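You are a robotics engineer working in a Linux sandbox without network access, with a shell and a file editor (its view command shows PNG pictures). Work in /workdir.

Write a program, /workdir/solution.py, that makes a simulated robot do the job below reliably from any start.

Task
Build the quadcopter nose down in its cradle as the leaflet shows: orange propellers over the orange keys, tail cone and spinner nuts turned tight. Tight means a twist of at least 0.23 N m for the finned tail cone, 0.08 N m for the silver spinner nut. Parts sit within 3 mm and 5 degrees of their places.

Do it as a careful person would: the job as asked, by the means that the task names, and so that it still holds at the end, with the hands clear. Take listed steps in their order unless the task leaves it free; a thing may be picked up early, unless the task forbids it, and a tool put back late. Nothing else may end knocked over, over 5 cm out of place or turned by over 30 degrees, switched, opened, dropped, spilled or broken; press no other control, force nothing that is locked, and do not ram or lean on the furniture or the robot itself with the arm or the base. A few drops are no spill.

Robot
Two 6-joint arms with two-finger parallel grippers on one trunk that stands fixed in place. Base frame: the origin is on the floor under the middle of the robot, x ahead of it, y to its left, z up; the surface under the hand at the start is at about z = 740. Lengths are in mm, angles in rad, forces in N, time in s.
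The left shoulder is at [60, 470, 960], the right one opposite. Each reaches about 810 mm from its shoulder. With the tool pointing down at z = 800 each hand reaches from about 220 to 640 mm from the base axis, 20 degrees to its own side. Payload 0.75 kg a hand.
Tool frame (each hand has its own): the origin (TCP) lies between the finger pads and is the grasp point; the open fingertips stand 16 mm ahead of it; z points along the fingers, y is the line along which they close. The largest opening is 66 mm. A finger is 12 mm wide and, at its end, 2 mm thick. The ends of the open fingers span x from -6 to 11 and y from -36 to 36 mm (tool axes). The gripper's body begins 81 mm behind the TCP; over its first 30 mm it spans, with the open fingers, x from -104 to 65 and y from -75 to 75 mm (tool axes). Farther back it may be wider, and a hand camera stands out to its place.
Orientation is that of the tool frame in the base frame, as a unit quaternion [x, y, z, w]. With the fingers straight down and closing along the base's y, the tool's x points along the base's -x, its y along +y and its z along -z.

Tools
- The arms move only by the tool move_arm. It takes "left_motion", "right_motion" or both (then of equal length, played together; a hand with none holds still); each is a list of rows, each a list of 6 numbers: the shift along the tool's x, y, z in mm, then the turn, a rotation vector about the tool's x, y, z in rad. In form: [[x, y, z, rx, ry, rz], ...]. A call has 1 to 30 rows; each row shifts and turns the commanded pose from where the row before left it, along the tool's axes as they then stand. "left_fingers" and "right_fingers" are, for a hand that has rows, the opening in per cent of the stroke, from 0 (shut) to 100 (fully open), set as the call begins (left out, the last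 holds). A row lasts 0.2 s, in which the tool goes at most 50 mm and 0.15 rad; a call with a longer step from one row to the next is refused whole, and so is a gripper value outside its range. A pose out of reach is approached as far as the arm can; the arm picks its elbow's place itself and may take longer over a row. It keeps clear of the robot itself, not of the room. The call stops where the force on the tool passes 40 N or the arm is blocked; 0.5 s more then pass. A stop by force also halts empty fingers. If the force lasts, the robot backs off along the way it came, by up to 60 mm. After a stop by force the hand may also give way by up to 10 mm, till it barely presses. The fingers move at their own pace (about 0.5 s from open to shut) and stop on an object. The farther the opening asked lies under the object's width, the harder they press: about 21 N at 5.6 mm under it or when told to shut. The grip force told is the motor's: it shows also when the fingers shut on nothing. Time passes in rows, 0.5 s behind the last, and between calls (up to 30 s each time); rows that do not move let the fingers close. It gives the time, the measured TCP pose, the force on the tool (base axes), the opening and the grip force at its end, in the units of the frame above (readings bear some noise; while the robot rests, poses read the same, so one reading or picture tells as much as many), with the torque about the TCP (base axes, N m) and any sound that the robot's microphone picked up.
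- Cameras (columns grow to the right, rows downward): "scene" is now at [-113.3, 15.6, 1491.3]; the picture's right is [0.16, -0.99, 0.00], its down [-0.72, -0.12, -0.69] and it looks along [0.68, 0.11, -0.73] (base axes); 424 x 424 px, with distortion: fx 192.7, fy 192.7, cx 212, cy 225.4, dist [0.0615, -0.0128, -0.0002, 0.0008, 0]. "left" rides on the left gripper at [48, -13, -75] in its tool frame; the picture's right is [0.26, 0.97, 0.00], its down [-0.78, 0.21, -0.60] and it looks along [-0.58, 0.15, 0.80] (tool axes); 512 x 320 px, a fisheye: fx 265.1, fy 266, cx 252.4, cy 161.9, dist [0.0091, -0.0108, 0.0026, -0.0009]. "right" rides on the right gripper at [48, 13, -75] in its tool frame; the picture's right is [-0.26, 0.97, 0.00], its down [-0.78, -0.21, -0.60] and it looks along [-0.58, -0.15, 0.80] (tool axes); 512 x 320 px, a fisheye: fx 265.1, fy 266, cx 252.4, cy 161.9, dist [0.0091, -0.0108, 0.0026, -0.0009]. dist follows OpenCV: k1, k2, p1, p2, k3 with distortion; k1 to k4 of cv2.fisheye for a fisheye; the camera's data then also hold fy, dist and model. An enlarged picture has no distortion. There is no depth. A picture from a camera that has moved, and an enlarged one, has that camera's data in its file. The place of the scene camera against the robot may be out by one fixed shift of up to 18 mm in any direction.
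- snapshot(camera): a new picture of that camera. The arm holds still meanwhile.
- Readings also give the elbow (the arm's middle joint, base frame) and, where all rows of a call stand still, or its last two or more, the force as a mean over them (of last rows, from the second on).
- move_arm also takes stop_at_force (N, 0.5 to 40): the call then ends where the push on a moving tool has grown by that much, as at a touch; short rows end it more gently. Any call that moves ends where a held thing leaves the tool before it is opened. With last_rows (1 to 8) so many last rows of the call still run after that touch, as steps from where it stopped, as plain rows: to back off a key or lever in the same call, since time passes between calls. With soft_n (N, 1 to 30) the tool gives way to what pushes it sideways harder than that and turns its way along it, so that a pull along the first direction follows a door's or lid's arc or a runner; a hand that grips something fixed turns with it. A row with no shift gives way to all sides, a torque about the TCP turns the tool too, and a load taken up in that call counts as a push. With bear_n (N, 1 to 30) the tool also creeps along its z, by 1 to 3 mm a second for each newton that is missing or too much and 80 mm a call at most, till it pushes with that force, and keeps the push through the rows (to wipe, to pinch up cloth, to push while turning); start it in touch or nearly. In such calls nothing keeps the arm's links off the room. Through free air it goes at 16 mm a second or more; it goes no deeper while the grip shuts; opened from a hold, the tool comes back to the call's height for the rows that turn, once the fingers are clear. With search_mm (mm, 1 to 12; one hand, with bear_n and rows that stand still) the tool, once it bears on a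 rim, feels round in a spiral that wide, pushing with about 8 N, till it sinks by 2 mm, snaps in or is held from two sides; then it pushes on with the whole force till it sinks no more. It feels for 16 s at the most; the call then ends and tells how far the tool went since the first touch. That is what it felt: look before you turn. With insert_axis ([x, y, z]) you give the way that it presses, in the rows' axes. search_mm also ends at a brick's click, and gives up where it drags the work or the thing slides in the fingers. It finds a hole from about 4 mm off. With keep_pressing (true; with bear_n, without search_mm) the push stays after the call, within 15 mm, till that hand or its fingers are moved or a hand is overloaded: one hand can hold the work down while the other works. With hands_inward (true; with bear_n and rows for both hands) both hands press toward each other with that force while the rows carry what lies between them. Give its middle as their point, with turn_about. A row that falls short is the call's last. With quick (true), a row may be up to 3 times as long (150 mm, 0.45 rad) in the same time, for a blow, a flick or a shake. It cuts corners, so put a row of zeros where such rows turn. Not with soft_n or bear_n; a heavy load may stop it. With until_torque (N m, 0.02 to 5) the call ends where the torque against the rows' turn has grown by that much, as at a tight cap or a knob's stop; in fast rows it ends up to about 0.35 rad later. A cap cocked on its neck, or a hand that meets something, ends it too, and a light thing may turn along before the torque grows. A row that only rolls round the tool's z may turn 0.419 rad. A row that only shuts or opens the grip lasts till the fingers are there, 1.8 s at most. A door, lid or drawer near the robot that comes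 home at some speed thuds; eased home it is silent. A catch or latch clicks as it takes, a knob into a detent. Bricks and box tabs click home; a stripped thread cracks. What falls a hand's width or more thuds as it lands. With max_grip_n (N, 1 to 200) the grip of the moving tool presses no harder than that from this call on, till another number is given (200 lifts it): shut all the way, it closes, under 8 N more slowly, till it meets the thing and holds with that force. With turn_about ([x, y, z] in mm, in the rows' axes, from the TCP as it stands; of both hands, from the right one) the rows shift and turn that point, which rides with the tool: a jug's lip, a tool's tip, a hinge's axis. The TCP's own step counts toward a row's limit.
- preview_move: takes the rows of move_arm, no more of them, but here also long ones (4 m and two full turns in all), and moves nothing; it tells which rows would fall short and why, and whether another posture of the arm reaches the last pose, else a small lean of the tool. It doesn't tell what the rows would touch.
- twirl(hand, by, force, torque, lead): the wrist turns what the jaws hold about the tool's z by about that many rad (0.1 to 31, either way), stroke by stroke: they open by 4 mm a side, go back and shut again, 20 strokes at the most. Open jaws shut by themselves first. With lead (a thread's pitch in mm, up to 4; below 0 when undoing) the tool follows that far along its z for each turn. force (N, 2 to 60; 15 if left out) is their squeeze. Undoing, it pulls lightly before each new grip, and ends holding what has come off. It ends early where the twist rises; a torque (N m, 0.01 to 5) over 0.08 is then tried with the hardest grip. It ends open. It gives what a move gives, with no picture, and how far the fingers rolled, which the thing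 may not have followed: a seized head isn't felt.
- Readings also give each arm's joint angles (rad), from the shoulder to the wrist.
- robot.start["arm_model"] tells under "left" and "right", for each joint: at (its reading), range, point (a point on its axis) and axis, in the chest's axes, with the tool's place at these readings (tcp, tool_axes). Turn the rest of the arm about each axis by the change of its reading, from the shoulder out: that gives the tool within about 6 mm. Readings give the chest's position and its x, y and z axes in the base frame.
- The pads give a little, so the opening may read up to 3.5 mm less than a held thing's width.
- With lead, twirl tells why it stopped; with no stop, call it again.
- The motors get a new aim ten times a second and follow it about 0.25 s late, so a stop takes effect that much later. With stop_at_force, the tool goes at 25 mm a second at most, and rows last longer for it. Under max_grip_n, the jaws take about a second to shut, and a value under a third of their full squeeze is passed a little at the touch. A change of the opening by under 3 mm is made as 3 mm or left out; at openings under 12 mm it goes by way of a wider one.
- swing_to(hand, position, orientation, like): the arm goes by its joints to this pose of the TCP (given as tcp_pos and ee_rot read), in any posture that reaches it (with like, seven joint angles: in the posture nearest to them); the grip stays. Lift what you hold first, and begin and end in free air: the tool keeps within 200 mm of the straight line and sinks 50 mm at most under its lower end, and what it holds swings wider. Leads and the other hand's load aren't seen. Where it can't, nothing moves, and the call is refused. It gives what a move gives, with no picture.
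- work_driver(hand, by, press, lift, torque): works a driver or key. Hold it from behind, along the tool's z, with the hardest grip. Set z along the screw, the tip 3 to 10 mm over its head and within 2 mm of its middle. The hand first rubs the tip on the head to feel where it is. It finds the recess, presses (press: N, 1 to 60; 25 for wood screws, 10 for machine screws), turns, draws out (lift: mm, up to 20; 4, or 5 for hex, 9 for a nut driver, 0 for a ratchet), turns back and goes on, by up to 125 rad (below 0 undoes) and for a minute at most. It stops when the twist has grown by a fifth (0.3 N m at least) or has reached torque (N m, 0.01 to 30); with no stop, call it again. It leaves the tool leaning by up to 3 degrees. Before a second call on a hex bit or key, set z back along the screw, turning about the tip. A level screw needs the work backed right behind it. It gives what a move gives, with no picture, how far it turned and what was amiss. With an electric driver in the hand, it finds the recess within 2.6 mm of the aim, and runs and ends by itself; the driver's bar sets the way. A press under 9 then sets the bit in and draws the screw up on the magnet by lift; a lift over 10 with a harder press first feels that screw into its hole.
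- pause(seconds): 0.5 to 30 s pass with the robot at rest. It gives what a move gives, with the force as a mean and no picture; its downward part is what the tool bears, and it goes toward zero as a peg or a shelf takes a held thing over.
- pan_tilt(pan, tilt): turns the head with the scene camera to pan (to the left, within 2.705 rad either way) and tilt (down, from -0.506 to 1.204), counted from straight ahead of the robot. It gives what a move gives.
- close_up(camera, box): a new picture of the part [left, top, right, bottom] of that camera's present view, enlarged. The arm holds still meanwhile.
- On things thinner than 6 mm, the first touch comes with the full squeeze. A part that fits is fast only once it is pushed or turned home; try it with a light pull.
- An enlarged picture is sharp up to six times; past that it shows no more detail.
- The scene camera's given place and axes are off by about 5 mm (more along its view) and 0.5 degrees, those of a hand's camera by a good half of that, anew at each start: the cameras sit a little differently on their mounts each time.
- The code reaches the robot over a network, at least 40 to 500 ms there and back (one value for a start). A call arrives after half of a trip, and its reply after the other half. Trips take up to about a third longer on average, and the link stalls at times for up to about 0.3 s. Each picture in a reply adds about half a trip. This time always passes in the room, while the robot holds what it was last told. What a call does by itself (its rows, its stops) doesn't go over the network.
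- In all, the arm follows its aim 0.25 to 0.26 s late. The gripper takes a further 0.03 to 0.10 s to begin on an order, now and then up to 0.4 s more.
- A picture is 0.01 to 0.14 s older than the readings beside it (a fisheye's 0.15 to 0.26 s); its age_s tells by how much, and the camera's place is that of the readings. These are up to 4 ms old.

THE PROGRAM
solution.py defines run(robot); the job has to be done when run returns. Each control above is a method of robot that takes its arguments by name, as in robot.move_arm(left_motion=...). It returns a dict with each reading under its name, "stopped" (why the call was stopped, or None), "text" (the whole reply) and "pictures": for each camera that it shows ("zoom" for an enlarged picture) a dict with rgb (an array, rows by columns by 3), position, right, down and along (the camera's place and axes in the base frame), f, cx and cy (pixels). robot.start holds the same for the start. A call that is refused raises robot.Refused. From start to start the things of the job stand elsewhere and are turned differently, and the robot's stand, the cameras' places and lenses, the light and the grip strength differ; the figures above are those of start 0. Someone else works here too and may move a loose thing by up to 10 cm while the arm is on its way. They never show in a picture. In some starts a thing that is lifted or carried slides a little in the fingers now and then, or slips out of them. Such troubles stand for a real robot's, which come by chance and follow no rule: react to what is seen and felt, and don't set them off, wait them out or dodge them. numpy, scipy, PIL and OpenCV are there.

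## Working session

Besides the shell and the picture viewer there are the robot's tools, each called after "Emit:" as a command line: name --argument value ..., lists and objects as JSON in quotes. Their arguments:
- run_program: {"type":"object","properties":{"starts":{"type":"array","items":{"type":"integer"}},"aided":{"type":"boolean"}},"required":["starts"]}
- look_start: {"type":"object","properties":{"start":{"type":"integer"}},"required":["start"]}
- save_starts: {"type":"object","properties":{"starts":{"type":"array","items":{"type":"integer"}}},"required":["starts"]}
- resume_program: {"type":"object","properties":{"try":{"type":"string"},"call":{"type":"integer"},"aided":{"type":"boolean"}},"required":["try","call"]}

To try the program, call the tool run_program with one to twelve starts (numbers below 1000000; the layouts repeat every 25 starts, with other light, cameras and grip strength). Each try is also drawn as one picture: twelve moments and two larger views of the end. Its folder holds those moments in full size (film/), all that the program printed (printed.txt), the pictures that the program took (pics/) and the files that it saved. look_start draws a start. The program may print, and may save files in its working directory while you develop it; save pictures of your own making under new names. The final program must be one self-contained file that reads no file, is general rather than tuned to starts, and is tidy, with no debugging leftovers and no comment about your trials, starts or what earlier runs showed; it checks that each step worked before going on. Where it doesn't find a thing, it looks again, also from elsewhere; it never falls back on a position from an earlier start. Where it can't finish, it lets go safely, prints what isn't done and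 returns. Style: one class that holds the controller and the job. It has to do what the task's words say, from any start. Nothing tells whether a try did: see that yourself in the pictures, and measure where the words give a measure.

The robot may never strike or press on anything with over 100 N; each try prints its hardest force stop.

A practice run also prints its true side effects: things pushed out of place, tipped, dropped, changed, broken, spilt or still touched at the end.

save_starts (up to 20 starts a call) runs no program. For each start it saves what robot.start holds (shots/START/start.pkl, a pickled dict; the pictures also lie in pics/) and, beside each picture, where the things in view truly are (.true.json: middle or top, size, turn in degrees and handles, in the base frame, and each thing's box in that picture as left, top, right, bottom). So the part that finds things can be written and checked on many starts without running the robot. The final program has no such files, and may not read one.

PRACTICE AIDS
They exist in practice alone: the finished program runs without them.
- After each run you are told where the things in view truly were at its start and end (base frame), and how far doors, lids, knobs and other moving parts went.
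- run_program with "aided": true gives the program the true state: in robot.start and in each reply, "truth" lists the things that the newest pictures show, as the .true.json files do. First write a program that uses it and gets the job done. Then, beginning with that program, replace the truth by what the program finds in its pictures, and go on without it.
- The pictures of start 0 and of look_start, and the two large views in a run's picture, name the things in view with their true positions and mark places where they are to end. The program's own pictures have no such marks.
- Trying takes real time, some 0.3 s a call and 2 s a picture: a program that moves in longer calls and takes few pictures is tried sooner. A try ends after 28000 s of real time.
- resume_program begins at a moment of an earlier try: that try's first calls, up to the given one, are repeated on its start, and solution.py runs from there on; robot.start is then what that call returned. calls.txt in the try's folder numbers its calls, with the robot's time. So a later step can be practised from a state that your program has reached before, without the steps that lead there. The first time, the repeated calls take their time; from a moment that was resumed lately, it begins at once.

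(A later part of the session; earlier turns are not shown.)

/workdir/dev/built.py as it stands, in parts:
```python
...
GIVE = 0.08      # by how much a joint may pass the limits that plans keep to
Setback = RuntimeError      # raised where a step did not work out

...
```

```bash
cd /workdir; for s in 13 3 20 23 5 6 7 8 21; do echo "== $s"; grep -h "SETBACK" runs/049_start$s/log.txt | sed 's/; the commanded pose is now the measured one//; s/RuntimeError//' | cut -c1-260; done; sort -k3 -n /tmp/mem.log | tail -1
```

```text
== 13
[1709s cpu144 c1251] SETBACK ('the left arm was stopped: stopped in row 9 (left hand): the force on the tool passed its limit at 49 N (the readings are from after the stop)') send:1659 < follow:1670 < follow:36 < swing:2379 < stroke:2489 < twist_nut:2527 < scr
[1947s cpu150 c1408] SETBACK ('the left arm was stopped: stopped in row 8 (left hand): the held thing left the tool') send:1659 < follow:1670 < follow:36 < swing:2379 < stroke:2497 < twist_nut:2527 < screw_nut:2550 < install:2640 < install:80 < advance:2719
[1993s cpu153 c1434] SETBACK ('the fingers missed the nut') stroke:2501 < twist_nut:2527 < screw_nut:2550 < install:2640 < install:80 < advance:2719
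[2030s cpu155 c1459] SETBACK ('the left arm was stopped: stopped in row 9 (left hand): the held thing left the tool') send:1659 < follow:1670 < follow:36 < swing:2379 < stroke:2497 < twist_nut:2527 < screw_nut:2550 < install:2640 < install:80 < advance:2719
[2057s cpu157 c1480] SETBACK ('the left arm was stopped: stopped in row 10 (left hand): the held thing left the tool') send:1659 < follow:1670 < follow:36 < swing:2379 < stroke:2497 < twist_nut:2527 < screw_nut:2550 < install:2640 < install:80 < advance:2719
[2180s cpu160 c1551] SETBACK ('the fingers missed the nut') stroke:2501 < twist_nut:2527 < screw_nut:2550 < install:2640 < install:80 < advance:2719
[2212s cpu162 c1572] SETBACK ('the left arm was stopped: stopped in row 10 (left hand): the held thing left the tool') send:1659 < follow:1670 < follow:36 < swing:2379 < stroke:2497 < twist_nut:2527 < screw_nut:2550 < install:2640 < install:80 < advance:2719
== 3
[1297s cpu169 c961] SETBACK ('the right arm does not reach') slide:1809 < land:2241 < enter:2264 < fit:2312 < install:2639 < install:80 < advance:2719
[1631s cpu178 c1140] SETBACK ('the right arm was stopped: stopped in row 11 (right hand): the held thing left the tool') send:1659 < follow:1670 < follow:36 < swing:2379 < stroke:2497 < twist_nut:2527 < screw_nut:2550 < install:2640 < install:80 < advance:2719
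== 20
[422s cpu61 c300] SETBACK ('the wing is not where it was') grip:1986 < pick:2066 < pick_for:2124 < fetch:2144 < fit:2310 < install:2639 < install:80 < advance:2719
[1424s cpu138 c1092] SETBACK ('the nut is not seen on its motor') stroke:2494 < twist_nut:2527 < screw_nut:2550 < install:2640 < install:80 < advance:2719
[2026s cpu153 c1377] SETBACK ('the right arm was stopped: stopped in row 10 (right hand): the held thing left the tool') send:1659 < follow:1670 < follow:36 < swing:2379 < stroke:2497 < twist_nut:2527 < screw_nut:2550 < install:2640 < install:80 < advance:2719
== 23
[456s cpu63 c335] SETBACK ('the wing is not where it was') grip:1986 < hand_over:2088 < fetch:2157 < fit:2310 < install:2639 < install:80 < advance:2719
[2384s cpu162 c1660] SETBACK ('the left arm was stopped: stopped in row 10 (left hand): the held thing left the tool') send:1659 < follow:1670 < follow:36 < swing:2379 < stroke:2497 < twist_nut:2527 < screw_nut:2550 < install:2640 < install:80 < advance:2719
== 5
== 6
[872s cpu111 c702] SETBACK ('the controller is not where it was') pick_for:2107 < fetch:2144 < fit:2310 < install:2639 < install:80 < advance:2719
[980s cpu126 c814] SETBACK ('the cone has moved') grip:1990 < pick:2066 < pick_for:2124 < fetch:2144 < fit:2310 < install:2639 < install:80 < advance:2719
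[1003s cpu131 c832] SETBACK ('the cone has moved') grip:1990 < pick:2066 < pick_for:2124 < fetch:2144 < fit:2310 < install:2639 < install:80 < advance:2719
[3105s cpu231 c2136] SETBACK ('the white propeller is not in its seat') gauge:2337 < look_over:2697 < advance:2721
[3130s cpu232 c2148] SETBACK ('no hand gets at the white propeller') pick_for:2111 < fetch:2144 < fit:2310 < install:2639 < install:80 < advance:2719
[3143s cpu233 c2154] SETBACK ('no hand gets at the white propeller') pick_for:2111 < fetch:2144 < fit:2310 < install:2639 < install:80 < advance:2719
[3151s cpu233 c2158] SETBACK ('no hand gets at the white propeller') pick_for:2111 < fetch:2144 < fit:2310 < install:2639 < install:80 < advance:2719
[3159s cpu234 c2162] SETBACK ('no hand gets at the white propeller') pick_for:2111 < fetch:2144 < fit:2310 < install:2639 < install:80 < advance:2719
[3166s cpu234 c2166] SETBACK ('no hand gets at the white propeller') pick_for:2111 < fetch:2144 < fit:2310 < install:2639 < install:80 < advance:2719
== 7
[684s cpu85 c541] SETBACK ('the right arm was stopped: stopped in row 7 (right hand): the held thing left the tool') send:1659 < follow:1670 < follow:36 < travel:1799 < reach:1970 < line_up:2225 < fit:2311 < install:2639 < install:80 < advance:2719
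[1489s cpu135 c1220] SETBACK ('the fingers missed the nut') stroke:2501 < twist_nut:2527 < screw_nut:2550 < install:2640 < install:80 < advance:2719
[1708s cpu140 c1338] SETBACK ('the right arm was stopped: stopped in row 9 (right hand): the held thing left the tool') send:1659 < follow:1670 < follow:36 < swing:2379 < stroke:2497 < twist_nut:2527 < screw_nut:2550 < install:2640 < install:80 < advance:2719
[1833s cpu146 c1417] SETBACK ('the nut is not where it was') pick_for:2107 < fetch:2144 < fit:2310 < install:2639 < install:80 < advance:2719
[2495s cpu170 c1734] SETBACK ('the nut has moved') grip:1990 < pick:2066 < pick_for:2124 < fetch:2144 < fit:2310 < install:2639 < install:80 < advance:2719
== 8
[1806s cpu154 c1397] SETBACK ('the fingers missed the nut') stroke:2501 < twist_nut:2527 < screw_nut:2550 < install:2640 < install:80 < advance:2719
[2375s cpu175 c1655] SETBACK ('the left arm was stopped: stopped in row 8 (left hand): the held thing left the tool') send:1659 < follow:1670 < follow:36 < swing:2379 < stroke:2497 < twist_nut:2527 < screw_nut:2550 < install:2640 < install:80 < advance:2719
== 21
[2363s cpu165 c1394] SETBACK ('the left arm does not reach') swing:2378 < stroke:2497 < twist_nut:2527 < screw_nut:2550 < install:2640 < install:80 < advance:2719
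[2940s cpu175 c1673] SETBACK ('the left hand does not turn the nut') twist_nut:2524 < screw_nut:2550 < install:2640 < install:80 < advance:2719
21:59:30 3984 3071 647 13 544 913 225 162 335 156 346 157 360 159 360 158 358 155 344 156 373 155 344 158 343
```

```bash
cd /workdir; cat dev/strokes.py | head -30; grep -h "stroke\|arc \|still\|SETBACK\|gauge.*nut\|SEAT.*nut" runs/049_start13/log.txt | sed 's/cpu[0-9]* //; s/astray//; s/\[(\[//' | cut -c1-150 | awk 'NR<=6 || NR>30' | head -120
```

```text
import sys,re
for f in sys.argv[1:]:
    out=[];last=None
    for l in open(f'/workdir/runs/{f}/log.txt'):
        if ' arc ' in l or 'gauge' in l and 'nut' in l or 'SETBACK' in l:
            if out: print('   ',' '.join(out)); out=[]
            print(l[:110].rstrip().split('] ',1)[1])
        m=re.search(r'stroke (\S+) \[(.*?)\] (\S+) \[(.*?)\] \[(.*)\]',l)
        if m:
            y=re.search(r'\], (\S+)\)',m[5]); y=float(y[1]) if y else None
            d='?' if y is None or last is None else round((last-y)%360); last=y if y is not None else last
            out.append(f"{d}/{float(m[4].split(',')[2])*100:.0f}/{float(m[3]):.1f}")
    print('   ',' '.join(out))
[1273s c1006] SEAT 12 nut [650.21  45.29 948.4 ]
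[1396s c1088] gauge True nut [-0.34  0.12  5.19] rot [ -0.88   0.93 -15.95]
[1396s c1088] arc left (-60, 9, 4) [327.5  300.   318.33] 16.0090458783407
[1413s c1098]    stroke 2144 [-2.48 -1.87  5.92] 14.1 [0.0, 0.11, 0.07] 646.0, 49.0, 962.0], 81.0)]  [ 2.58  1.86 -2.73]
[1418s c1100]    stroke 2113 [-2.17 -2.63  6.44] 14.1 [0.01, 0.09, 0.04] 647.0, 48.0, 961.0], 39.0)]  [ 2.58  1.86 -2.73]
[1424s c1102]    stroke 2082 [-1.58 -2.37  7.11] 14.1 [-0.01, 0.1, 0.07] 647.0, 49.0, 961.0], -6.0)]  [ 2.58  1.86 -2.73]
[1560s c1172]    stroke 1807 [-1.03  0.17  5.73] 14.1 [0.0, 0.03, 0.06] 647.0, 48.0, 959.0], 165.0)]  [ 2.25 -0.84 -2.93]
[1568s c1177]    stroke 1776 [-1.   -1.37  6.76] 14.1 [0.02, 0.11, 0.07] 647.0, 48.0, 959.0], 129.0)]  [ 2.25 -0.84 -2.93]
[1574s c1181]    stroke 1745 [-1.5  -1.07  6.27] 14.1 [0.03, 0.03, 0.03] 647.0, 49.0, 959.0], 127.0)]  [ 2.3  -0.12 -2.13]
[1574s c1181]    still False [14.1 14.4 14.1 14.1 14.1 14.1 14.1] [0.07 0.02 0.05 0.06 0.06 0.07 0.03] 14.1
[1579s c1183]    stroke 1929 [-1.41 -1.    5.16] 14.1 [0.0, 0.05, 0.05] 647.0, 49.0, 959.0], 83.0)]  [ 2.3  -0.12 -2.13]
[1584s c1185]    stroke 1898 [-1.28 -0.87  4.84] 14.1 [0.0, 0.07, 0.06] 647.0, 48.0, 958.0], 38.0)]  [ 2.3  -0.12 -2.13]
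[1590s c1189]    stroke 1868 [-0.45 -1.04  6.83] 13.7 [-0.02, 0.13, 0.09] 647.0, 49.0, 958.0], -8.0)]  [ 1.5  -0.13 -1.9 ]
[1596s c1191]    stroke 1838 [-0.36 -1.07  5.79] 14.1 [-0.01, 0.04, 0.05] 647.0, 48.0, 958.0], -52.0)]  [ 1.5  -0.13 -1.9 ]
[1602s c1194]    stroke 1808 [-0.06 -1.74  6.82] 13.7 [0.05, 0.06, 0.06] 647.0, 48.0, 958.0], -98.0)]  [ 1.5  -0.13 -1.9 ]
[1609s c1199]    stroke 1777 [-1.45 -2.14  5.53] 14.1 [-0.06, 0.1, 0.0] 647.0, 47.0, 958.0], -139.0)]  [ 1.72  0.26 -2.4 ]
[1614s c1201]    stroke 1747 [-0.17 -0.3   5.95] 14.1 [0.01, 0.06, 0.03] 648.0, 48.0, 957.0], -155.0)]  [ 1.72  0.26 -2.4 ]
[1614s c1201]    still False [14.1 14.1 13.7 14.1 13.7 14.1 14.1] [0.05 0.06 0.09 0.05 0.06 0.   0.03] 13.7
[1620s c1203]    stroke 1929 [-0.57 -1.41  5.33] 14.1 [-0.03, 0.08, -0.02] 647.0, 48.0, 958.0], 174.0)]  [ 1.72  0.26 -2.4 ]
[1626s c1207]    stroke 1898 [-0.58 -0.84  5.56] 13.7 [-0.02, 0.12, 0.05] 647.0, 48.0, 958.0], 128.0)]  [ 1.56 -0.58 -1.08]
[1632s c1210]    stroke 1868 [-0.34 -1.02  5.96] 12.9 [0.04, 0.06, 0.05] 648.0, 47.0, 957.0], 86.0)]  [ 1.56 -0.58 -1.08]
[1638s c1212]    stroke 1837 [-0.4  -1.08  5.62] 13.3 [0.03, 0.01, 0.06] 648.0, 47.0, 957.0], 46.0)]  [ 1.56 -0.58 -1.08]
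[1644s c1216]    stroke 1807 [-1.02 -0.21  5.87] 14.1 [-0.06, 0.05, 0.03] 647.0, 47.0, 957.0], 30.0)]  [ 2.31 -0.86 -2.24]
[1649s c1218]    stroke 1776 [-1.26 -1.14  6.98] 12.9 [0.02, 0.03, 0.04] 647.0, 47.0, 957.0], -5.0)]  [ 2.31 -0.86 -2.24]
[1658s c1224]    stroke 1745 [-1.27  0.01  6.03] 14.1 [0.0, 0.04, 0.09] 647.0, 49.0, 958.0], -11.0)]  [ 2.31 -0.86 -2.24]
[1665s c1229]    stroke 1714 [-2.58 -1.21  6.26] 14.1 [0.0, 0.1, 0.05] 647.0, 48.0, 958.0], -16.0)]  [ 2.96  1.42 -2.96]
[1670s c1231]    stroke 1684 [-2.13 -2.04  7.04] 14.1 [0.02, 0.1, 0.03] 647.0, 48.0, 957.0], -51.0)]  [ 2.96  1.42 -2.96]
[1675s c1233]    stroke 1653 [-2.12 -0.65  6.45] 14.4 [0.0, 0.07, 0.02] 647.0, 50.0, 958.0], -68.0)]  [ 2.96  1.42 -2.96]
[1682s c1238]    stroke 1622 [ 0.23 -2.19  7.21] 12.6 [-0.02, 0.05, 0.05] 647.0, 47.0, 957.0], -96.0)]  [ 1.1   1.68 -1.75]
[1688s c1240]    stroke 1592 [-0.09 -1.87  6.  ] 13.7 [-0.02, 0.09, 0.06] 647.0, 48.0, 957.0], -141.0)]  [ 1.1   1.68 -1.75]
[1693s c1242]    stroke 1561 [ 0.15 -0.77  7.78] 12.2 [-0.01, 0.11, 0.02] 648.0, 49.0, 956.0], 178.0)]  [ 1.1   1.68 -1.75]
[1700s c1247]    stroke 1530 [-0.16  0.66  6.69] 12.2 [-0.01, 0.04, 0.05] 648.0, 48.0, 956.0], 169.0)]  [ 1.77 -0.28 -1.49]
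[1705s c1249]    stroke 1499 [0.72 0.37 6.46] 12.2 [-0.03, 0.06, 0.04] 649.0, 49.0, 955.0], 131.0)]  [ 1.77 -0.28 -1.49]
[1709s c1251] SETBACK RuntimeError('the left arm was stopped: stopped in row 9 (left hand): the force on the tool passed its limit at 49 N (the readin
[1714s c1256] SEAT 12 nut [650.83  45.15 948.37]
[1727s c1265] gauge True nut [ 0.02 -0.13  1.15] rot [-0.31  0.14  0.03]
[1727s c1265] arc left (66, -6, 4) [130. 120. 130.] 691.9098598923116
[1746s c1274]    stroke 1468 [-1.18  0.22  3.34] 14.1 [0.07, 0.15, 0.02] 646.0, 46.0, 958.0], 81.0)]  [ 1.73 -2.79 -2.12]
[1753s c1278]    stroke 1456 [-0.98  2.12  2.58] 14.1 [0.06, 0.06, 0.05] 647.0, 49.0, 958.0], 81.0)]  [ 1.73 -2.79 -2.12]
[1760s c1283]    stroke 1444 [-2.63 -0.48 -0.97] 14.1 [0.08, 0.18, 0.08] 645.0, 45.0, 960.0], 79.0)]  [ 1.73 -2.79 -2.12]
[1768s c1290]    stroke 1431 [-0.29  0.9   1.47] 14.1 [0.04, 0.07, 0.02] 645.0, 47.0, 958.0], 77.0)]  [-0.07 -2.29 -0.27]
[1773s c1293]    stroke 1418 [0.06 0.62 2.53] 14.1 [-0.02, 0.06, 0.03] 646.0, 46.0, 957.0], 75.0)]  [-0.07 -2.29 -0.27]
[1779s c1297]    stroke 1405 [-0.24  2.88  0.94] 14.4 [0.03, 0.02, 0.08] 645.0, 49.0, 957.0], 69.0)]  [-0.07 -2.29 -0.27]
[1786s c1302]    stroke 1392 [-0.98  0.61  0.24] 15.2 [0.03, 0.16, 0.06] 644.0, 47.0, 959.0], 59.0)]  [-0.46 -2.15  0.76]
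[1791s c1305]    stroke 1380 [0.05 1.45 0.4 ] 14.1 [0.0, 0.13, 0.06] 646.0, 48.0, 958.0], 41.0)]  [-0.46 -2.15  0.76]
[1795s c1307]    stroke 1367 [ 0.17  1.82 -0.19] 14.1 [0.0, 0.15, 0.01] 646.0, 49.0, 958.0], 37.0)]  [-0.46 -2.15  0.76]
[1802s c1312]    stroke 1354 [-0.46  0.89  1.27] 14.1 [-0.02, 0.14, 0.06] 646.0, 48.0, 957.0], 34.0)]  [ 0.14 -0.64 -0.45]
[1806s c1314]    stroke 1342 [0.23 1.84 0.26] 14.1 [-0.02, 0.13, 0.05] 646.0, 49.0, 957.0], 31.0)]  [ 0.14 -0.64 -0.45]
[1810s c1316]    stroke 1329 [-1.01  1.77 -1.95] 14.4 [0.0, 0.07, 0.07] 645.0, 49.0, 958.0], 26.0)]  [ 0.14 -0.64 -0.45]
[1816s c1320]    stroke 1316 [0.09 2.2  0.99] 15.2 [-0.04, 0.11, 0.04] 645.0, 48.0, 957.0], 15.0)]  [-0.52 -2.06 -0.5 ]
[1821s c1323]    stroke 1303 [-1.19  1.78  0.02] 14.1 [0.03, 0.13, 0.08] 645.0, 47.0, 958.0], -4.0)]  [-0.52 -2.06 -0.5 ]
[1826s c1325]    stroke 1291 [0.26 3.02 0.77] 14.1 [0.0, 0.11, 0.03] 646.0, 49.0, 957.0], -9.0)]  [-0.52 -2.06 -0.5 ]
[1834s c1332]    stroke 1278 [0.14 2.64 0.04] 14.1 [-0.02, 0.15, 0.06] 646.0, 48.0, 957.0], -10.0)]  [-0.28 -2.51 -0.22]
[1839s c1335]    stroke 1266 [1.65 3.01 1.47] 14.1 [-0.03, 0.06, 0.06] 647.0, 48.0, 956.0], -14.0)]  [-0.28 -2.51 -0.22]
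[1845s c1339]    stroke 1253 [ 0.58  3.16 -2.81] 14.4 [0.01, 0.07, 0.11] 646.0, 48.0, 957.0], -17.0)]  [-0.28 -2.51 -0.22]
[1850s c1343]    stroke 1240 [1.7  3.43 0.68] 14.4 [-0.04, 0.0, 0.01] 648.0, 50.0, 956.0], -23.0)]  [-0.04 -0.83 -1.78]
[1855s c1345]    stroke 1229 [-1.31  0.88 -1.44] 15.2 [0.05, 0.16, 0.03] 645.0, 48.0, 958.0], -38.0)]  [-0.04 -0.83 -1.78]
[1859s c1347]    stroke 1216 [-1.06 -0.02  0.35] 14.1 [0.0, 0.16, 0.04] 645.0, 47.0, 958.0], -51.0)]  [-0.04 -0.83 -1.78]
[1864s c1351]    stroke 1203 [0.57 2.9  1.95] 14.1 [0.04, 0.08, 0.04] 647.0, 48.0, 956.0], -56.0)]  [ 0.04 -2.1  -1.4 ]
[1870s c1354]    stroke 1190 [-0.21  2.22 -0.35] 14.1 [0.0, 0.1, 0.12] 646.0, 47.0, 957.0], -61.0)]  [ 0.04 -2.1  -1.4 ]
[1875s c1357]    stroke 1177 [-0.05  2.19 -0.65] 14.4 [-0.03, 0.0, 0.02] 646.0, 47.0, 957.0], -64.0)]  [ 0.04 -2.1  -1.4 ]
[1883s c1364]    stroke 1165 [-0.59  1.09 -0.59] 15.2 [-0.03, 0.13, 0.04] 646.0, 45.0, 957.0], -77.0)]  [ 0.46 -3.02 -1.63]
[1889s c1367]    stroke 1152 [-1.2   0.88  1.13] 14.1 [-0.02, 0.19, 0.09] 646.0, 45.0, 958.0], -95.0)]  [ 0.46 -3.02 -1.63]
[1896s c1372]    stroke 1139 [-1.4   0.1  -1.94] 14.1 [0.08, 0.13, 0.04] 645.0, 45.0, 959.0], -98.0)]  [ 0.46 -3.02 -1.63]
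[1903s c1378]    stroke 1126 [-0.58 -0.38  0.45] 14.1 [-0.02, 0.1, 0.04] 646.0, 44.0, 957.0], -100.0)]  [ 0.47 -3.11 -0.97]
[1910s c1383]    stroke 1113 [0.73 2.31 1.16] 14.1 [-0.01, 0.1, 0.04] 647.0, 48.0, 956.0], -100.0)]  [ 0.47 -3.11 -0.97]
[1916s c1386]    stroke 1101 [-0.54  0.   -0.52] 14.1 [-0.01, 0.15, 0.04] 646.0, 45.0, 958.0], -102.0)]  [ 0.47 -3.11 -0.97]
[1921s c1390]    stroke 1089 [0.1  0.93 3.12] 14.1 [0.02, 0.05, 0.07] 647.0, 46.0, 956.0], -104.0)]  [ 1.16 -3.   -1.74]
[1926s c1393]    stroke 1076 [0.23 1.59 0.27] 14.1 [-0.01, 0.1, 0.05] 647.0, 47.0, 956.0], -106.0)]  [ 1.16 -3.   -1.74]
[1926s c1393]    still False [14.1 14.1 14.1 14.1 14.1 14.1 14.1] [0.09 0.04 0.04 0.04 0.04 0.07 0.05] 14.1
[1931s c1395]    stroke 1152 [ 0.51  1.24 -0.98] 14.4 [0.03, 0.06, 0.06] 647.0, 46.0, 956.0], -107.0)]  [ 1.16 -3.   -1.74]
[1939s c1402]    stroke 1139 [-1.75  0.3   0.15] 14.8 [0.1, 0.01, 0.06] 646.0, 44.0, 957.0], -115.0)]  [ 1.99 -3.94 -2.66]
[1947s c1408] SETBACK RuntimeError('the left arm was stopped: stopped in row 8 (left hand): the held thing left the tool; the commanded pose is now th
[1955s c1414] SEAT 12 nut [651.    41.51 947.22]
[1966s c1421] gauge True nut [ 0.33 -0.14  1.41] rot [-0.11 -0.37  0.02]
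[1966s c1421] arc left (-60, 9, 4) [327.5  300.   318.33] 1034.0670825832685
[1982s c1430]    stroke 1126 [-0.49 -1.62  9.94] 11.8 [0.03, -0.01, 0.02] 648.0, 51.0, 956.0], -142.0)]  [ 2.35  2.69 -3.06]
[1988s c1432]    stroke 1095 [-1.04 -2.61  8.53] 12.2 [-0.01, 0.02, 0.04] 648.0, 48.0, 955.0], 176.0)]  [ 2.35  2.69 -3.06]
[1993s c1434]    stroke 1064 [-0.61 -2.61 10.4 ] 11.5 [-0.04, -0.04, 0.11] 648.0, 50.0, 955.0], 131.0)]  [ 2.35  2.69 -3.06]
[1993s c1434] SETBACK RuntimeError('the fingers missed the nut') stroke:2501 < twist_nut:2527 < screw_nut:2550 < install:2640 < install:80 < advance:2
[2000s c1440] SEAT 12 nut [651.32  48.14 946.82]
[2005s c1443] gauge True nut [ 0.   -0.26  0.35] rot [0.73 0.06 0.01]
[2005s c1443] arc left (-57, 6, 4) [325.  302.5 317.5] 1095.6317930054606
[2018s c1453]    stroke 1064 [-0.76 -1.66  2.59] 14.1 [0.0, 0.03, 0.06] 644.0, 48.0, 958.0], 123.0)]  [-0.15 -0.14 -1.23]
[2023s c1455]    stroke 1039 [ 0.15 -0.89  2.71] 14.1 [-0.02, 0.01, 0.08] 646.0, 46.0, 957.0], 116.0)]  [-0.15 -0.14 -1.23]
[2030s c1459] SETBACK RuntimeError('the left arm was stopped: stopped in row 9 (left hand): the held thing left the tool; the commanded pose is now th
[2036s c1465] SEAT 12 nut [648.83  45.32 948.66]
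[2042s c1468] gauge True nut [0.15 0.11 0.48] rot [0.72 0.41 0.05]
[2042s c1468] arc left (-63, 9, 4) [322.5  300.   316.88] 1147.5553714227187
[2057s c1480] SETBACK RuntimeError('the left arm was stopped: stopped in row 10 (left hand): the held thing left the tool; the commanded pose is now t
[2064s c1486] SEAT 12 nut [650.65  42.54 947.91]
[2070s c1489] gauge True nut [ 0.01 -0.16  0.65] rot [-1.01  0.39 -0.13]
[2070s c1489] arc left (-51, 3, 4) [330.   310.   318.33] 1147.5553714227187
[2089s c1500]    stroke 1013 [-2.47 -5.2   0.52] 14.8 [-0.04, 0.02, 0.19] 645.0, 45.0, 957.0], 105.0)]  [ 1.02  2.72 -2.07]
[2096s c1504]    stroke 988 [-2.55 -3.81  3.13] 14.8 [-0.05, 0.05, 0.19] 645.0, 48.0, 958.0], 106.0)]  [ 1.02  2.72 -2.07]
[2100s c1506]    stroke 964 [-3.29 -5.22  0.99] 14.8 [-0.01, 0.06, 0.16] 644.0, 46.0, 959.0], 105.0)]  [ 1.02  2.72 -2.07]
[2107s c1511]    stroke 939 [-2.42 -3.31  1.04] 15.2 [-0.03, 0.07, 0.18] 643.0, 45.0, 960.0], 105.0)]  [-0.44  0.72 -0.66]
[2112s c1513]    stroke 914 [-2.18 -3.73  3.02] 14.4 [-0.04, 0.07, 0.17] 644.0, 45.0, 959.0], 105.0)]  [-0.44  0.72 -0.66]
[2117s c1515]    stroke 889 [-2.29 -4.05  1.64] 14.8 [-0.03, 0.11, 0.16] 644.0, 44.0, 959.0], 104.0)]  [-0.44  0.72 -0.66]
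[2123s c1519]    stroke 865 [-2.85 -3.56  1.47] 15.2 [-0.07, 0.03, 0.15] 643.0, 44.0, 960.0], 104.0)]  [-0.11 -0.19 -0.37]
[2130s c1523]    stroke 840 [-2.15 -4.91  1.73] 15.2 [-0.05, 0.02, 0.18] 643.0, 44.0, 959.0], 104.0)]  [-0.11 -0.19 -0.37]
[2134s c1525]    stroke 815 [-1.72 -3.97  2.12] 14.8 [-0.07, 0.04, 0.18] 644.0, 44.0, 959.0], 104.0)]  [-0.11 -0.19 -0.37]
[2140s c1529]    stroke 791 [-2.05 -3.13  0.54] 15.2 [-0.02, 0.01, 0.23] 643.0, 45.0, 959.0], 105.0)]  [-0.43 -0.15 -0.56]
[2145s c1531]    stroke 766 [-2.5  -2.64  2.42] 14.4 [-0.05, 0.03, 0.17] 644.0, 44.0, 959.0], 105.0)]  [-0.43 -0.15 -0.56]
[2151s c1534]    stroke 741 [-2.04 -3.55  2.88] 14.4 [0.01, 0.09, 0.18] 644.0, 44.0, 959.0], 104.0)]  [-0.43 -0.15 -0.56]
[2156s c1538]    stroke 717 [-2.1  -3.5   2.95] 14.4 [0.0, 0.0, 0.17] 644.0, 44.0, 959.0], 104.0)]  [-0.41 -0.49 -0.17]
[2161s c1540]    stroke 692 [-1.99 -3.17  3.91] 14.1 [-0.05, -0.01, 0.13] 644.0, 44.0, 958.0], 104.0)]  [-0.41 -0.49 -0.17]
[2166s c1542]    stroke 667 [-1.99 -2.09  0.09] 14.4 [0.0, 0.01, 0.18] 644.0, 44.0, 958.0], 105.0)]  [-0.41 -0.49 -0.17]
[2172s c1546]    stroke 642 [-2.29 -3.25  2.79] 13.7 [0.02, 0.1, 0.1] 645.0, 43.0, 958.0], 104.0)]  [ 0.02 -1.24 -0.05]
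[2180s c1551]    stroke 617 [ 0.53 -0.29  8.47] 0.0 [0.0, -0.05, 0.06] 645.0, 42.0, 957.0], 105.0)]  [ 0.02 -1.24 -0.05]
[2180s c1551] SETBACK RuntimeError('the fingers missed the nut') stroke:2501 < twist_nut:2527 < screw_nut:2550 < install:2640 < install:80 < advance:2
[2186s c1557] SEAT 12 nut [648.96  44.17 949.83]
[2191s c1560] gauge True nut [-0.12 -0.02  0.55] rot [-0.32  0.6  -0.09]
[2191s c1560] arc left (-63, 9, 4) [322.5  300.   316.88] 1542.9763528342223
[2212s c1572] SETBACK RuntimeError('the left arm was stopped: stopped in row 10 (left hand): the held thing left the tool; the commanded pose is now t
    turn, width, twist = stroke = self.stroke(seat, arc, start, end, len(strokes) % 3 == 0)
  File "/workdir/dev/built.py", line 2497, in stroke
```

```bash
cd /workdir; python3 dev/strokes.py 049_start3 049_start20 049_start7 | cut -c1-1500
```

```text
SETBACK RuntimeError('the right arm does not reach') slide:1809 < land:2241 < enter:2264 <
gauge True nut [0.01 0.61 5.53] rot [-0.05 -0.65  3.55]
arc right (-57, -9, 4) [127.5   92.5  101.25] 7.062960826572326
    ?/3/14.1 44/3/14.1 45/1/14.1 46/5/14.1 45/4/14.1 46/3/14.1 46/6/14.1 44/2/13.9 41/4/13.9 48/4/13.9 46/1/14.1 45/2/14.1 46/4/14.1 44/3/14.1 45/3/14.1 45/3/14.1 45/4/14.1 45/2/14.1 45/4/14.1 45/2/14.1 44/1/14.1 44/-1/14.1 45/5/14.1 45/1/14.1 46/4/14.1 45/4/14.1 44/4/14.1 45/4/14.1 45/0/14.1 45/1/14.1 46/1/14.1 44/4/14.1 46/2/14.1 44/2/14.1 44/-1/14.1 45/0/14.1 45/-1/14.1 45/1/13.9 45/2/14.1 45/4/13.9 46/4/14.1 45/4/14.1
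SETBACK RuntimeError('the right arm was stopped: stopped in row 11 (right hand): the held
gauge True nut [ 0.08 -0.09  1.79] rot [ 0.65  0.69 -0.06]
arc right (-57, -9, 0) [130.    90.   103.33] 281.6911927186506
    55/1/14.2 36/2/14.1 44/2/14.1 47/2/13.9 45/2/14.1 43/13/14.1 13/4/14.4 0/2/14.4 0/3/14.4 0/1/14.4 359/-2/14.4 359/5/14.4 2/6/14.6 0/1/14.4 0/3/14.4 0/4/14.6 0/7/14.4 359/2/14.4 1/4/14.4 0/5/14.4 0/1/14.4 0/3/14.4 0/3/14.4 0/2/14.4 359/2/14.4 1/6/14.4 0/2/14.4 0/1/14.4 359/-1/14.4 1/-1/14.4 359/4/14.4 1/4/14.4 359/2/14.4 0/1/14.4 1/-3/14.4 359/-2/14.2 1/5/14.4 0/4/14.4 0/4/14.4 358/-1/14.4 2/5/14.4 359/2/14.4 0/8/14.4 1/1/14.4 358/5/14.4 2/3/14.4 0/0/14.4 0/1/14.4 0/5/14.4 0/4/14.4 358/2/14.4 2/8/14.6 0/-3/14.6 359/0/14.4 359/-3/14.4 1/4/14.6 0/-1/14.4 1/5/14.6
gauge True nut [ 0.31 -0.35  0.74] rot [0.98 0.92 0.22]
gauge True nut [ 0.04 -0.17  5.22] rot [-0.47  0.28 -0.11]
arc right (-10, 0, 0) [372.5  215.   293.75] 7.126619678258234
    113/5/14.2 159/6/14.8 159/4/14.1 159/3/14.8 158/5/14.1 159/6/14.8 157/4/14.1 158/4/14.8 158/7/14.1 158/6/14.8 156/11/14.1 159/6/14.8 156/6/14.1 36/4/14.2 34/8/14.8 18/17/14.1 9/5/14.4 0/9/14.4 0/3/14.4 0/4/14.4 0/4/14.4 1/2/14.4 1/17/14.8 0/15/14.8 0/16/14.8 0/20/14.8 0/16/14.8 0/16/14.8 0/18/14.8
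gauge True nut [-0.08  0.07  0.41] rot [-0.31 -0.31  0.25]
gauge True nut [ 0.15 -0.08  5.13] rot [  0.01  -0.68 -36.62]
arc right (-20, 0, 0) [460.   312.5  386.25] 38.826899945403426
    215/9/14.8 148/3/14.4 146/6/14.1 145/4/14.6 147/8/14.8 147/7/14.4 146/7/14.1 145/5/14.6 147/5/14.8 149/9/14.4 145/2/14.1 136/4/14.1 145/14/14.6 122/8/14.1 34/7/14.6 32/7/14.8 27/7/14.1 26/23/14.8 1/23/14.8 0/24/14.8 0/22/14.8 0/27/14.6 0/23/14.8 0/23/14.8
gauge True nut [0.04 0.17 0.3 ] rot [0.02 0.28 0.07]
gauge True nut [0.09 0.08 5.09] rot [ -0.43  -0.25 -37.59]
arc left (-20, 0, 0) [382.5  225.   303.75] 37.16364098855995
    69/10/14.1 155/7/14.8 160/7/14.1 155/3/14.8 161/7/14.1 156/4/14.8 159/8/14.1 156/6/14.8 159/6/14.1 156/5/14.8 159/9/14.1 157/10/14.8 159/5/14.1 34/8/14.6 20/8/14.4 17/21/14.8 359/19/14.8 1/20/14.8 0/18/14.8 0/22/14.8
gauge True nut [-0.03  0.12  0.26] rot [-0.96  0.24  0.02]
    
SETBACK RuntimeError('the wing is not where it was') grip:1986 < pick:2066 < pick_for:2124 <
gauge True nut [0.22 0.3  5.38] rot [ -0.12   0.35 -37.87]
arc left (-30, 0, 0) [347.5 272.5 310. ] 39.991941627805794
    ?/9/14.0 78/10/14.8 75/3/15.0 70/1/14.0 88/8/14.0 76/5/15.0
SETBACK RuntimeError('the nut is not seen on its motor') stroke:2494 < twist_nut:2527 < s
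gauge True nut [-0.02  0.52  4.62] rot [-1.15  0.25 -0.25]
arc left (-30, 0, 0) [322.5  275.   310.62] 484.41170748676143
    53/5/14.2 49/14/14.0 47/7/14.0 46/6/14.0 45/7/14.0 46/3/14.0 45/11/14.0 44/9/14.0 46/8/14.0 44/9/14.0 46/6/14.0 45/8/14.0 44/4/14.0 45/6/14.0 45/10/14.0 46/9/14.0 45/5/14.0 44/7/14.0 46/7/14.0 44/9/14.0 46/4/14.0 44/8/14.0 46/6/14.0 45/5/14.0 46/5/14.0 44/10/14.0 46/12/14.0 44/6/14.0 45/8/14.0 46/5/14.0 45/3/14.0 46/1/14.0 44/8/14.0 45/5/14.0 40/6/14.0 34/2/14.8 32/4/15.0 24/21/14.0 0/13/14.0 1/20/14.0 1/12/14.0 359/23/14.2 1/13/14.0 0/18/14.0
gauge True nut [-0.28 -0.06 -0.24] rot [-0.68 -0.22  0.06]
gauge True nut [-0.07  0.14  5.15] rot [ -0.75   0.08 -42.27]
arc right (-51, 0, 0) [407.5 287.5 327.5] 40.03946272986344
    347/5/14.0 119/9/15.0 109/1/14.0 120/8/14.5 117/3/14.8 120/6/14.0 121/6/14.8 106/3/14.0 122/7/14.5 114/5/14.8 121/4/14.0 124/1/14.5 107/3/13.8 128/8/14.0 120/3/14.8 111/7/14.0 129/2/14.0 34/5/14.8 29/5/15.0 30/10/14.0 14/7/15.0 6/11/15.0
SETBACK RuntimeError('the right arm was stopped: stopped in row 10 (right hand): the held
gauge True nut [-0.09 -0.13  0.61] rot [ 0.13 -0.35  0.29]
arc right (-45, 0, 0) [400. 290. 345.] 2219.760097533239
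    358/-1/14.5 4/16/15.0 0/17/15.0 0/13/15.0 0/13/15.0 357/11/14.5 2/17/15.0 1/10/15.0 359/16/15.0 0/12/15.0 1/15/15.0 0/11/15.0 0/13/15.0
gauge True nut [-0.4  -0.12  0.55] rot [ 0.48 -0.22  0.06]
gauge True nut [-0.22 -0.37  4.76] rot [ -0.56  -0.08 -41.68]
arc left (0, 0, 0) [270.  112.5 270. ] 37.204379180754906
    107/3/14.0 158/6/15.0 158/2/14.0 157/4/15.0 159/5/14.0 158/4/15.0 156/7/14.0 159/5/15.0 157/8/14.0 157/8/15.0 157/9/14.0 159/4/15.0 155/8/14.0 36/2/14.5 19/9/14.8 14/13/15.0 1/15/15.0 1/13/15.0 0/14/15.0 0/18/15.0 359/10/15.0
gauge True nut [-0.38  0.41  0.09] rot [-0.35  0.76  0.26]
gauge True nut [-0.19  0.02  5.37] rot [ -0.16  -0.51 -30.11]
arc left (0, 0, 0) [235.   77.5 235. ] 28.642934977399957
    308/5/14.0 151/4/14.8 163/4/14.0 156/3/15.0 160/8/14.0 155/5/15.0 161/7/14.0 156/7/15.0 159/4/14.0 157/5/15.0 159/6/14.0 155/8/15.0 160/9/14.0 36/7/14.8 23/4/14.8 18/18/14.8 0/20/14.8 0/16/14.8 359/17/15.0 1/18/14.8
gauge True nut [-0.25 -0.06  0.78] rot [ 0.45  1.23 -0.05]
    
SETBACK RuntimeError('the right arm was stopped: stopped in row 7 (right hand): the held thi
gauge True nut [-0.02  0.22  5.22] rot [ -0.29  -0.24 -31.07]
arc right (45, 0, 0) [305. 265. 305.] 28.786819400256395
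    ?/6/14.8 40/8/14.8 40/3/14.8 38/5/14.6 35/4/14.0 41/7/14.0 44/1/14.0 45/5/14.1 41/4/14.3 41/7/14.7 39/9/14.8 40/6/14.8 39/6/14.6 32/2/14.0 40/1/13.9 43/3/14.0 41/6/14.3 40/4/14.6 41/5/14.8 40/4/14.8 40/8/14.8 39/7/14.6 34/2/14.0 41/4/14.0 44/4/14.0 44/8/14.1 46/3/14.0 43/4/14.1 45/9/14.0 45/7/14.1 352/2/0.0
SETBACK RuntimeError('the fingers missed the nut') stroke:2501 < twist_nut:2527 < screw_n
gauge True nut [0.21 0.3  2.24] rot [ 0.14 -0.16 -0.32]
arc right (-48, 0, 0) [125.  85.  85.] 935.0704801412063
    43/5/14.7 40/7/14.8 40/6/14.8 40/9/14.7 34/6/14.1 39/6/14.0 43/6/14.1 41/4/14.4 40/4/14.7 40/4/14.8 40/6/14.8 39/6/14.8 33/7/14.0 40/9/13.9 42/8/13.9 45/7/14.1 43/9/13.9 42/11/14.4 40/7/14.6 40/2/14.8 40/5/14.8 39/8/14.8 28/15/13.9 9/2/14.3 1/3/14.3 0/3/14.3 0/4/14.3 359/-4/14.1 0/5/14.1 0/0/14.1 0/2/14.3
SETBACK RuntimeError('the right arm was stopped: stopped in row 9 (right hand): the held
gauge True nut [ 0.   -0.14  1.12] rot [ 0.49 -0.81 -0.36]
arc right (-48, 0, 0) [122.5  82.5  82.5] 2139.72579715284
    359/0/14.1 0/5/14.1 1/1/14.1 0/2/14.1 0/2/14.1 359/2/14.1 2/1/14.3 0/13/14.8 0/10/14.8 359/10/14.8 1/14/14.8 1/15/14.8 358/14/14.8 0/11/14.8
gauge True nut [-0.54 -0.34  0.19] rot [ 0.87 -1.37 -0.03]
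SETBACK RuntimeError('the nut is not where it was') pick_for:2107 < fetch:2144 < fit:2310
gauge True nut [0.03 0.22 5.11] rot [  0.08  -0.39 -40.09]
arc left (-30, 0, 0) [480.   322.5  401.25] 39.50681077395065
    40/7/14.0 157/0/14.8 157/7/14.0 153/9/14.6 161/6/14.0 155/9/14.8 161/4/14.0 154/6/14.6 162/6/14.0 152/8/14.6 158/7/14.4 145/7/14.0 155/4/14.8 27/8/14.1 37/10/14.1 30/17/14.8 0/25/14.8 1/23/14.8 359/16/14.8 0/24/14.8 0/22/14.8 0/22/14.8
gauge True nut [-0.14 -0.31  1.16] rot [ 0.94 -1.   -0.11]
gauge True nut [0.08 0.04 5.25] rot [ -0.74  -0.3  -40.2 ]
arc right (0, 0, 0) [157.5   0.    0. ] 39.60158877279638
    342/5/14.8 160/4/14.1 156/7/14.7 160/4/13.9 159/5/14.7 156/4/13.9 157/7/14.7 158/6/14.0 158/6/14.8 158/4/13.9 156/5/14.8 157/9/14.0 157/1/14.8 28/2/14.0 33/14/14.3 10/17/13.9 2/12/14.0 1/2/13.9 359/11/14.0 1/8/13.9
gauge True nut [ 0.19 -0.29 -0.15] rot [-0.25 -0.03 -0.1 ]
SETBACK RuntimeError('the nut has moved') grip:1990 < pick:2066 < pick_for:2124 < fetch:2
gauge True nut [ 0.07 -0.14  4.91] rot [  0.22  -1.32 -37.97]
arc right (0, 0, 0) [157.5    0.    39.38] 40.66682654803109
    144/6/14.0 158/5/14.8 159/6/14.0 157/8/14.8 158/6/14.0 157/8/14.8 157/3/14.0 159/1/14.8 156/2/13.9 159/4/14.8 156/5/13.9 157/5/14.8 157/4/14.0 36/5/14.4 23/7/14.7 14/18/14.8 1/18/14.8 0/17/14.6 358/16/14.8 1/22/14.8
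gauge True nut [-0.24 -0.04  0.58] rot [ 0.51 -0.47 -0.05]
    
```

```bash
cd /workdir; python3 dev/strokes.py 049_start21 049_start6 | cut -c1-2500
```

```text
gauge True nut [-0.09 -0.07  5.26] rot [ 0.71  0.17 -7.33]
arc left (-66, 9, 4) [117.5 102.5 117.5] 4.955129179744659
    ?/6/14.1 2/5/14.1 1/4/14.1 3/2/14.1 9/4/14.7 31/8/14.1 2/4/14.1 0/3/14.1 1/8/14.1 359/0/14.1 0/5/14.1 359/6/13.8 2/3/14.1 13/6/15.0 28/5/14.1 3/1/14.1 1/4/14.1 0/1/14.1 7/2/14.4 28/4/14.4 8/8/13.8 5/2/14.1 16/4/15.0 23/4/14.1 3/3/13.8 2/1/14.1 13/5/14.7 29/3/14.1 3/4/14.1 12/5/14.7 30/5/14.1 2/7/14.1 7/1/14.4 32/3/14.1 6/0/14.1 3/3/14.1 19/0/15.0 20/4/14.1 3/1/13.8 3/4/14.1 16/1/15.0 24/5/14.1 5/-1/14.1 18/5/15.0 21/2/14.1 1/3/14.1 1/7/14.1 1/4/14.1 3/1/14.1 18/3/15.0 22/4/14.1 0/7/14.1 2/1/14.1 7/3/14.7 33/6/14.1 4/5/14.1 3/-1/14.1 18/4/15.0 22/5/14.1 3/3/14.1 11/3/14.7 31/9/14.1 3/5/14.1 11/4/14.7 29/5/14.1 2/1/14.1 3/2/14.1 12/2/14.7 30/4/14.1
SETBACK RuntimeError('the left arm does not reach') swing:2378 < stroke:2497 < twist_nut:
gauge True nut [-0.09 -0.16  3.34] rot [1.74 0.98 0.05]
arc left (60, -9, 4) [302.5 287.5 302.5] 1142.1632071095057
    7/6/14.7 32/3/14.1 3/7/14.1 1/0/14.1 0/0/14.1 12/8/14.7 28/1/14.1 1/3/14.1 3/4/14.1 16/1/15.0 26/1/14.1 0/3/14.1 0/-2/13.8 0/4/14.1 359/2/14.1 2/6/14.1 1/2/14.1 7/0/14.4 32/6/14.1 3/3/14.1 1/4/14.1 359/3/13.8 0/7/14.1 2/2/14.1 358/4/14.1 2/10/14.1 359/8/14.1 3/2/14.1 1/4/14.1 19/4/14.7 21/5/14.1 0/5/14.1 4/2/14.1 1/6/14.4 12/4/15.0 28/5/14.1 1/0/14.1 3/3/14.1 356/0/14.1 359/0/13.8 1/9/14.1 0/8/14.1 359/5/13.8 0/2/13.8 0/7/13.8 359/5/13.8 1/4/14.1 359/4/13.8 1/6/14.1 2/3/14.1 358/1/14.1 2/6/14.1 0/0/14.1 1/3/14.1 356/8/13.8 2/8/13.8 359/7/13.8 2/5/14.1 1/4/14.1 1/-2/14.1 3/6/14.1 359/1/14.1 0/1/13.8 2/1/14.1 12/-1/15.0 25/7/14.1 2/5/14.1 1/4/14.1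 1/4/14.1 0/-1/14.1 9/-1/14.7 32/5/14.1 2/3/14.1 1/3/14.1 358/5/14.1 0/4/14.1 359/5/14.1 1/8/14.1 0/3/14.1 359/7/14.1 0/6/13.8
SETBACK RuntimeError('the left hand does not turn the nut') twist_nut:2524 < screw_nut:25
gauge True nut [ 0.02 -0.04  2.84] rot [ 0.12 -0.2   0.13]
arc left (-60, 9, 4) [135.   102.5  124.17] 1732.2717539521052
    50/6/14.1 45/5/14.1 46/5/14.1 46/3/14.1 45/10/14.1 44/5/14.1 45/7/14.1 45/6/14.1 45/3/14.1 45/7/14.1 45/-1/14.1 44/7/14.1 46/4/14.1 45/5/14.1 46/6/13.8 44/6/14.1 45/10/14.1 45/7/14.1 46/5/13.8 45/1/13.8 44/5/13.8 47/4/14.1 44/1/13.8 31/22/14.7 0/21/14.7 359/23/14.7 0/25/14.7 359/25/14.7 0/21/14.7 0/24/14.7 1/26/14.7 0/23/14.7 1/25/14.7 358/19/14.7 0/16/14.7
gauge True nut [ 0.45 -0.05  0.1 ] rot [ 1.52  2.48 -0.49]
gauge True nut [ 0.01 -0.07  4.87] rot [  0.2   -0.49 -23.94]
arc right (-51, 0, 0) [190.  70. 110.] 27.726928517621694
    137/5/13.8 127/4/14.4 121/3/15.0 112/4/14.1 123/-2/14.4 120/1/14.7 118/1/13.8 121/5/14.4 119/-1/14.7 120/-3/13.8 123/-4/14.4 119/-2/14.7 119/3/13.8 124/2/14.4 119/3/14.7 117/3/14.1 121/4/14.7 34/0/14.7 25/6/13.8 39/21/13.8 1/24/14.1 0/24/14.1 0/26/14.1 1/26/14.1 0/22/14.1
gauge True nut [ 0.07 -0.02  0.2 ] rot [0.13 0.05 0.06]
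gauge True nut [0.17 0.25 4.74] rot [ -0.1   -0.3  -35.53]
arc left (-30, 0, 0) [492.5  340.   416.25] 40.375430283308404
    237/6/14.4 152/3/14.7 152/6/13.8 149/8/14.7 153/8/14.7 151/4/13.8 151/4/14.7 154/5/14.4 144/10/13.8 152/10/14.7 154/7/14.4 145/7/13.8 150/6/14.7 61/7/14.7 34/9/14.7 27/8/14.1 38/19/14.1 10/2/14.1 0/5/14.1 0/3/14.1 0/4/14.1 358/2/14.1
gauge True nut [ 0.14 -0.01  0.26] rot [ 0.16 -0.38  0.09]
gauge True nut [-0.26 -0.02  4.79] rot [ -0.08  -0.27 -37.34]
arc left (-10, 0, 0) [355.   197.5  276.25] 38.92874872224863
    284/7/14.1
SETBACK RuntimeError('the controller is not where it was') pick_for:2107 < fetch:2144 < fit
SETBACK RuntimeError('the cone has moved') grip:1990 < pick:2066 < pick_for:2124 < fetch:21
SETBACK RuntimeError('the cone has moved') grip:1990 < pick:2066 < pick_for:2124 < fetch:2
gauge True nut [ 0.29 -0.84  5.56] rot [  0.72   0.41 -19.6 ]
arc left (54, -9, 4) [290.  262.5 290. ] 22.86846207641491
    ?/6/13.9 38/10/13.9 31/7/14.9 16/4/13.9 36/10/14.6 19/7/13.9 35/4/13.9 32/8/14.9 16/6/13.9 42/8/13.9 37/6/14.6 26/5/14.9 26/7/13.9 36/4/14.6 20/5/13.9 35/4/13.9 37/8/14.4 26/9/14.9 26/6/13.9 37/4/14.6 18/0/14.2 36/6/13.9 36/6/14.6 15/4/13.9 39/8/13.9 36/3/14.6 17/5/14.2 37/4/13.9 35/9/14.6 15/6/13.9 41/2/14.2 37/8/14.4 20/4/14.4 32/9/14.2 38/8/14.4 20/4/14.2 31/5/14.2 34/5/14.9 16/7/13.9 41/4/13.9 30/7/14.9 16/6/13.9 33/1/14.9 19/3/13.9 38/2/13.9 37/3/14.6 13/8/13.9 40/7/13.9 43/3/14.2 44/2/14.2 36/9/14.9 15/2/13.9 41/7/13.9 35/1/14.6 16/9/13.9 38/7/13.9 31/5/14.9 16/3/13.9 44/5/14.2 43/9/14.2 34/6/14.9 15/3/13.9 42/7/14.2 40/6/14.4 16/6/14.4 35/6/14.2 42/9/14.2 35/6/14.9 16/7/13.9 16/-6/14.9 24/12/14.2 5/11/13.9 0/20/13.9 3/6/13.9 2/4/14.2 359/-1/14.4 3/10/13.9 0/9/13.9 359/0/14.2 0/-1/13.9 1/9/13.9 358/-1/14.2 0/-2/14.2 3/16/14.9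 359/18/14.9 1/14/14.9 0/13/14.9 359/15/14.9 0/15/14.9 2/13/14.9
gauge True nut [-0.01  0.14  0.64] rot [ 0.83  0.23 -0.23]
gauge True nut [-0.82  1.2   6.1 ] rot [ -1.52  -0.75 -43.58]
arc right (-57, 0, 0) [415. 335. 355.] 40.53512883363408
    79/5/13.9 86/6/13.9 88/1/13.9 82/4/14.6 79/7/14.9 71/8/13.9 85/7/13.9 83/5/14.4 80/6/14.9 69/4/13.9 83/3/13.9 83/2/14.4 79/1/14.9 70/2/13.9 84/3/13.9 88/8/13.9 81/5/14.6 80/6/14.9 69/3/13.9 87/0/13.9 89/8/13.9 88/2/13.9 83/6/14.6 80/1/14.9 71/5/13.9 42/2/13.9 27/5/14.9 21/10/13.9 23/19/14.4 358/17/14.4 1/18/14.4 0/16/14.4 0/18/14.4 359/13/14.4 1/19/14.4
gauge True nut [-0.16  0.27 -0.04] rot [ 0.2   0.02 -0.24]
gauge True nut [-0.13 -0.17  4.55] rot [ -0.76   0.4  -42.87]
arc left (0, 0, 0) [307.5  150.   294.38] 40.043891248631525
    281/8/13.9 158/8/14.6 157/6/13.9 159/7/14.9 155/3/13.9 160/6/14.6 155/3/13.9 158/7/14.6 157/4/13.9 157/6/14.9 157/7/12.0 157/2/14.6 156/3/13.9 34/8/14.4 32/19/13.7 15/29/14.4 359/29/14.4 1/29/14.6 359/29/14.4 0/26/14.4 0/25/14.4 0/26/14.4
gauge True nut [ 0.02 -0.02  0.12] rot [-0.34 -0.26  0.27]
gauge True nut [ 0.69 -0.22  6.58] rot [ -0.15   0.69 -36.3 ]
arc left (0, 0, 0) [220.   62.5 220. ] 40.26383753829586
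    101/4/13.9 156/4/14.9 157/8/13.9 151/2/14.6 156/3/14.4 147/7/13.9 153/6/14.9 158/3/13.9 151/11/14.6 160/3/14.2 155/6/14.6 161/6/14.2 142/7/13.9 36/7/14.2 34/5/14.9 27/2/14.4 25/26/14.4 0/28/14.4 0/28/14.6 0/31/14.6 0/32/14.4 359/28/14.6
gauge True nut [-0.22 -0.19  0.18] rot [ 0.23 -0.55 -0.04]
SETBACK RuntimeError('the white propeller is not in its seat') gauge:2337 < look_over:269
SETBACK RuntimeError('no hand gets at the white propeller') pick_for:2111 < fetch:2144 <
SETBACK RuntimeError('no hand gets at the white propeller') pick_for:2111 < fetch:2144 <
SETBACK RuntimeError('no hand gets at the white propeller') pick_for:2111 < fetch:2144 <
SETBACK RuntimeError('no hand gets at the white propeller') pick_for:2111 < fetch:2144 <
SETBACK RuntimeError('no hand gets at the white propeller') pick_for:2111 < fetch:2144 <
    
```

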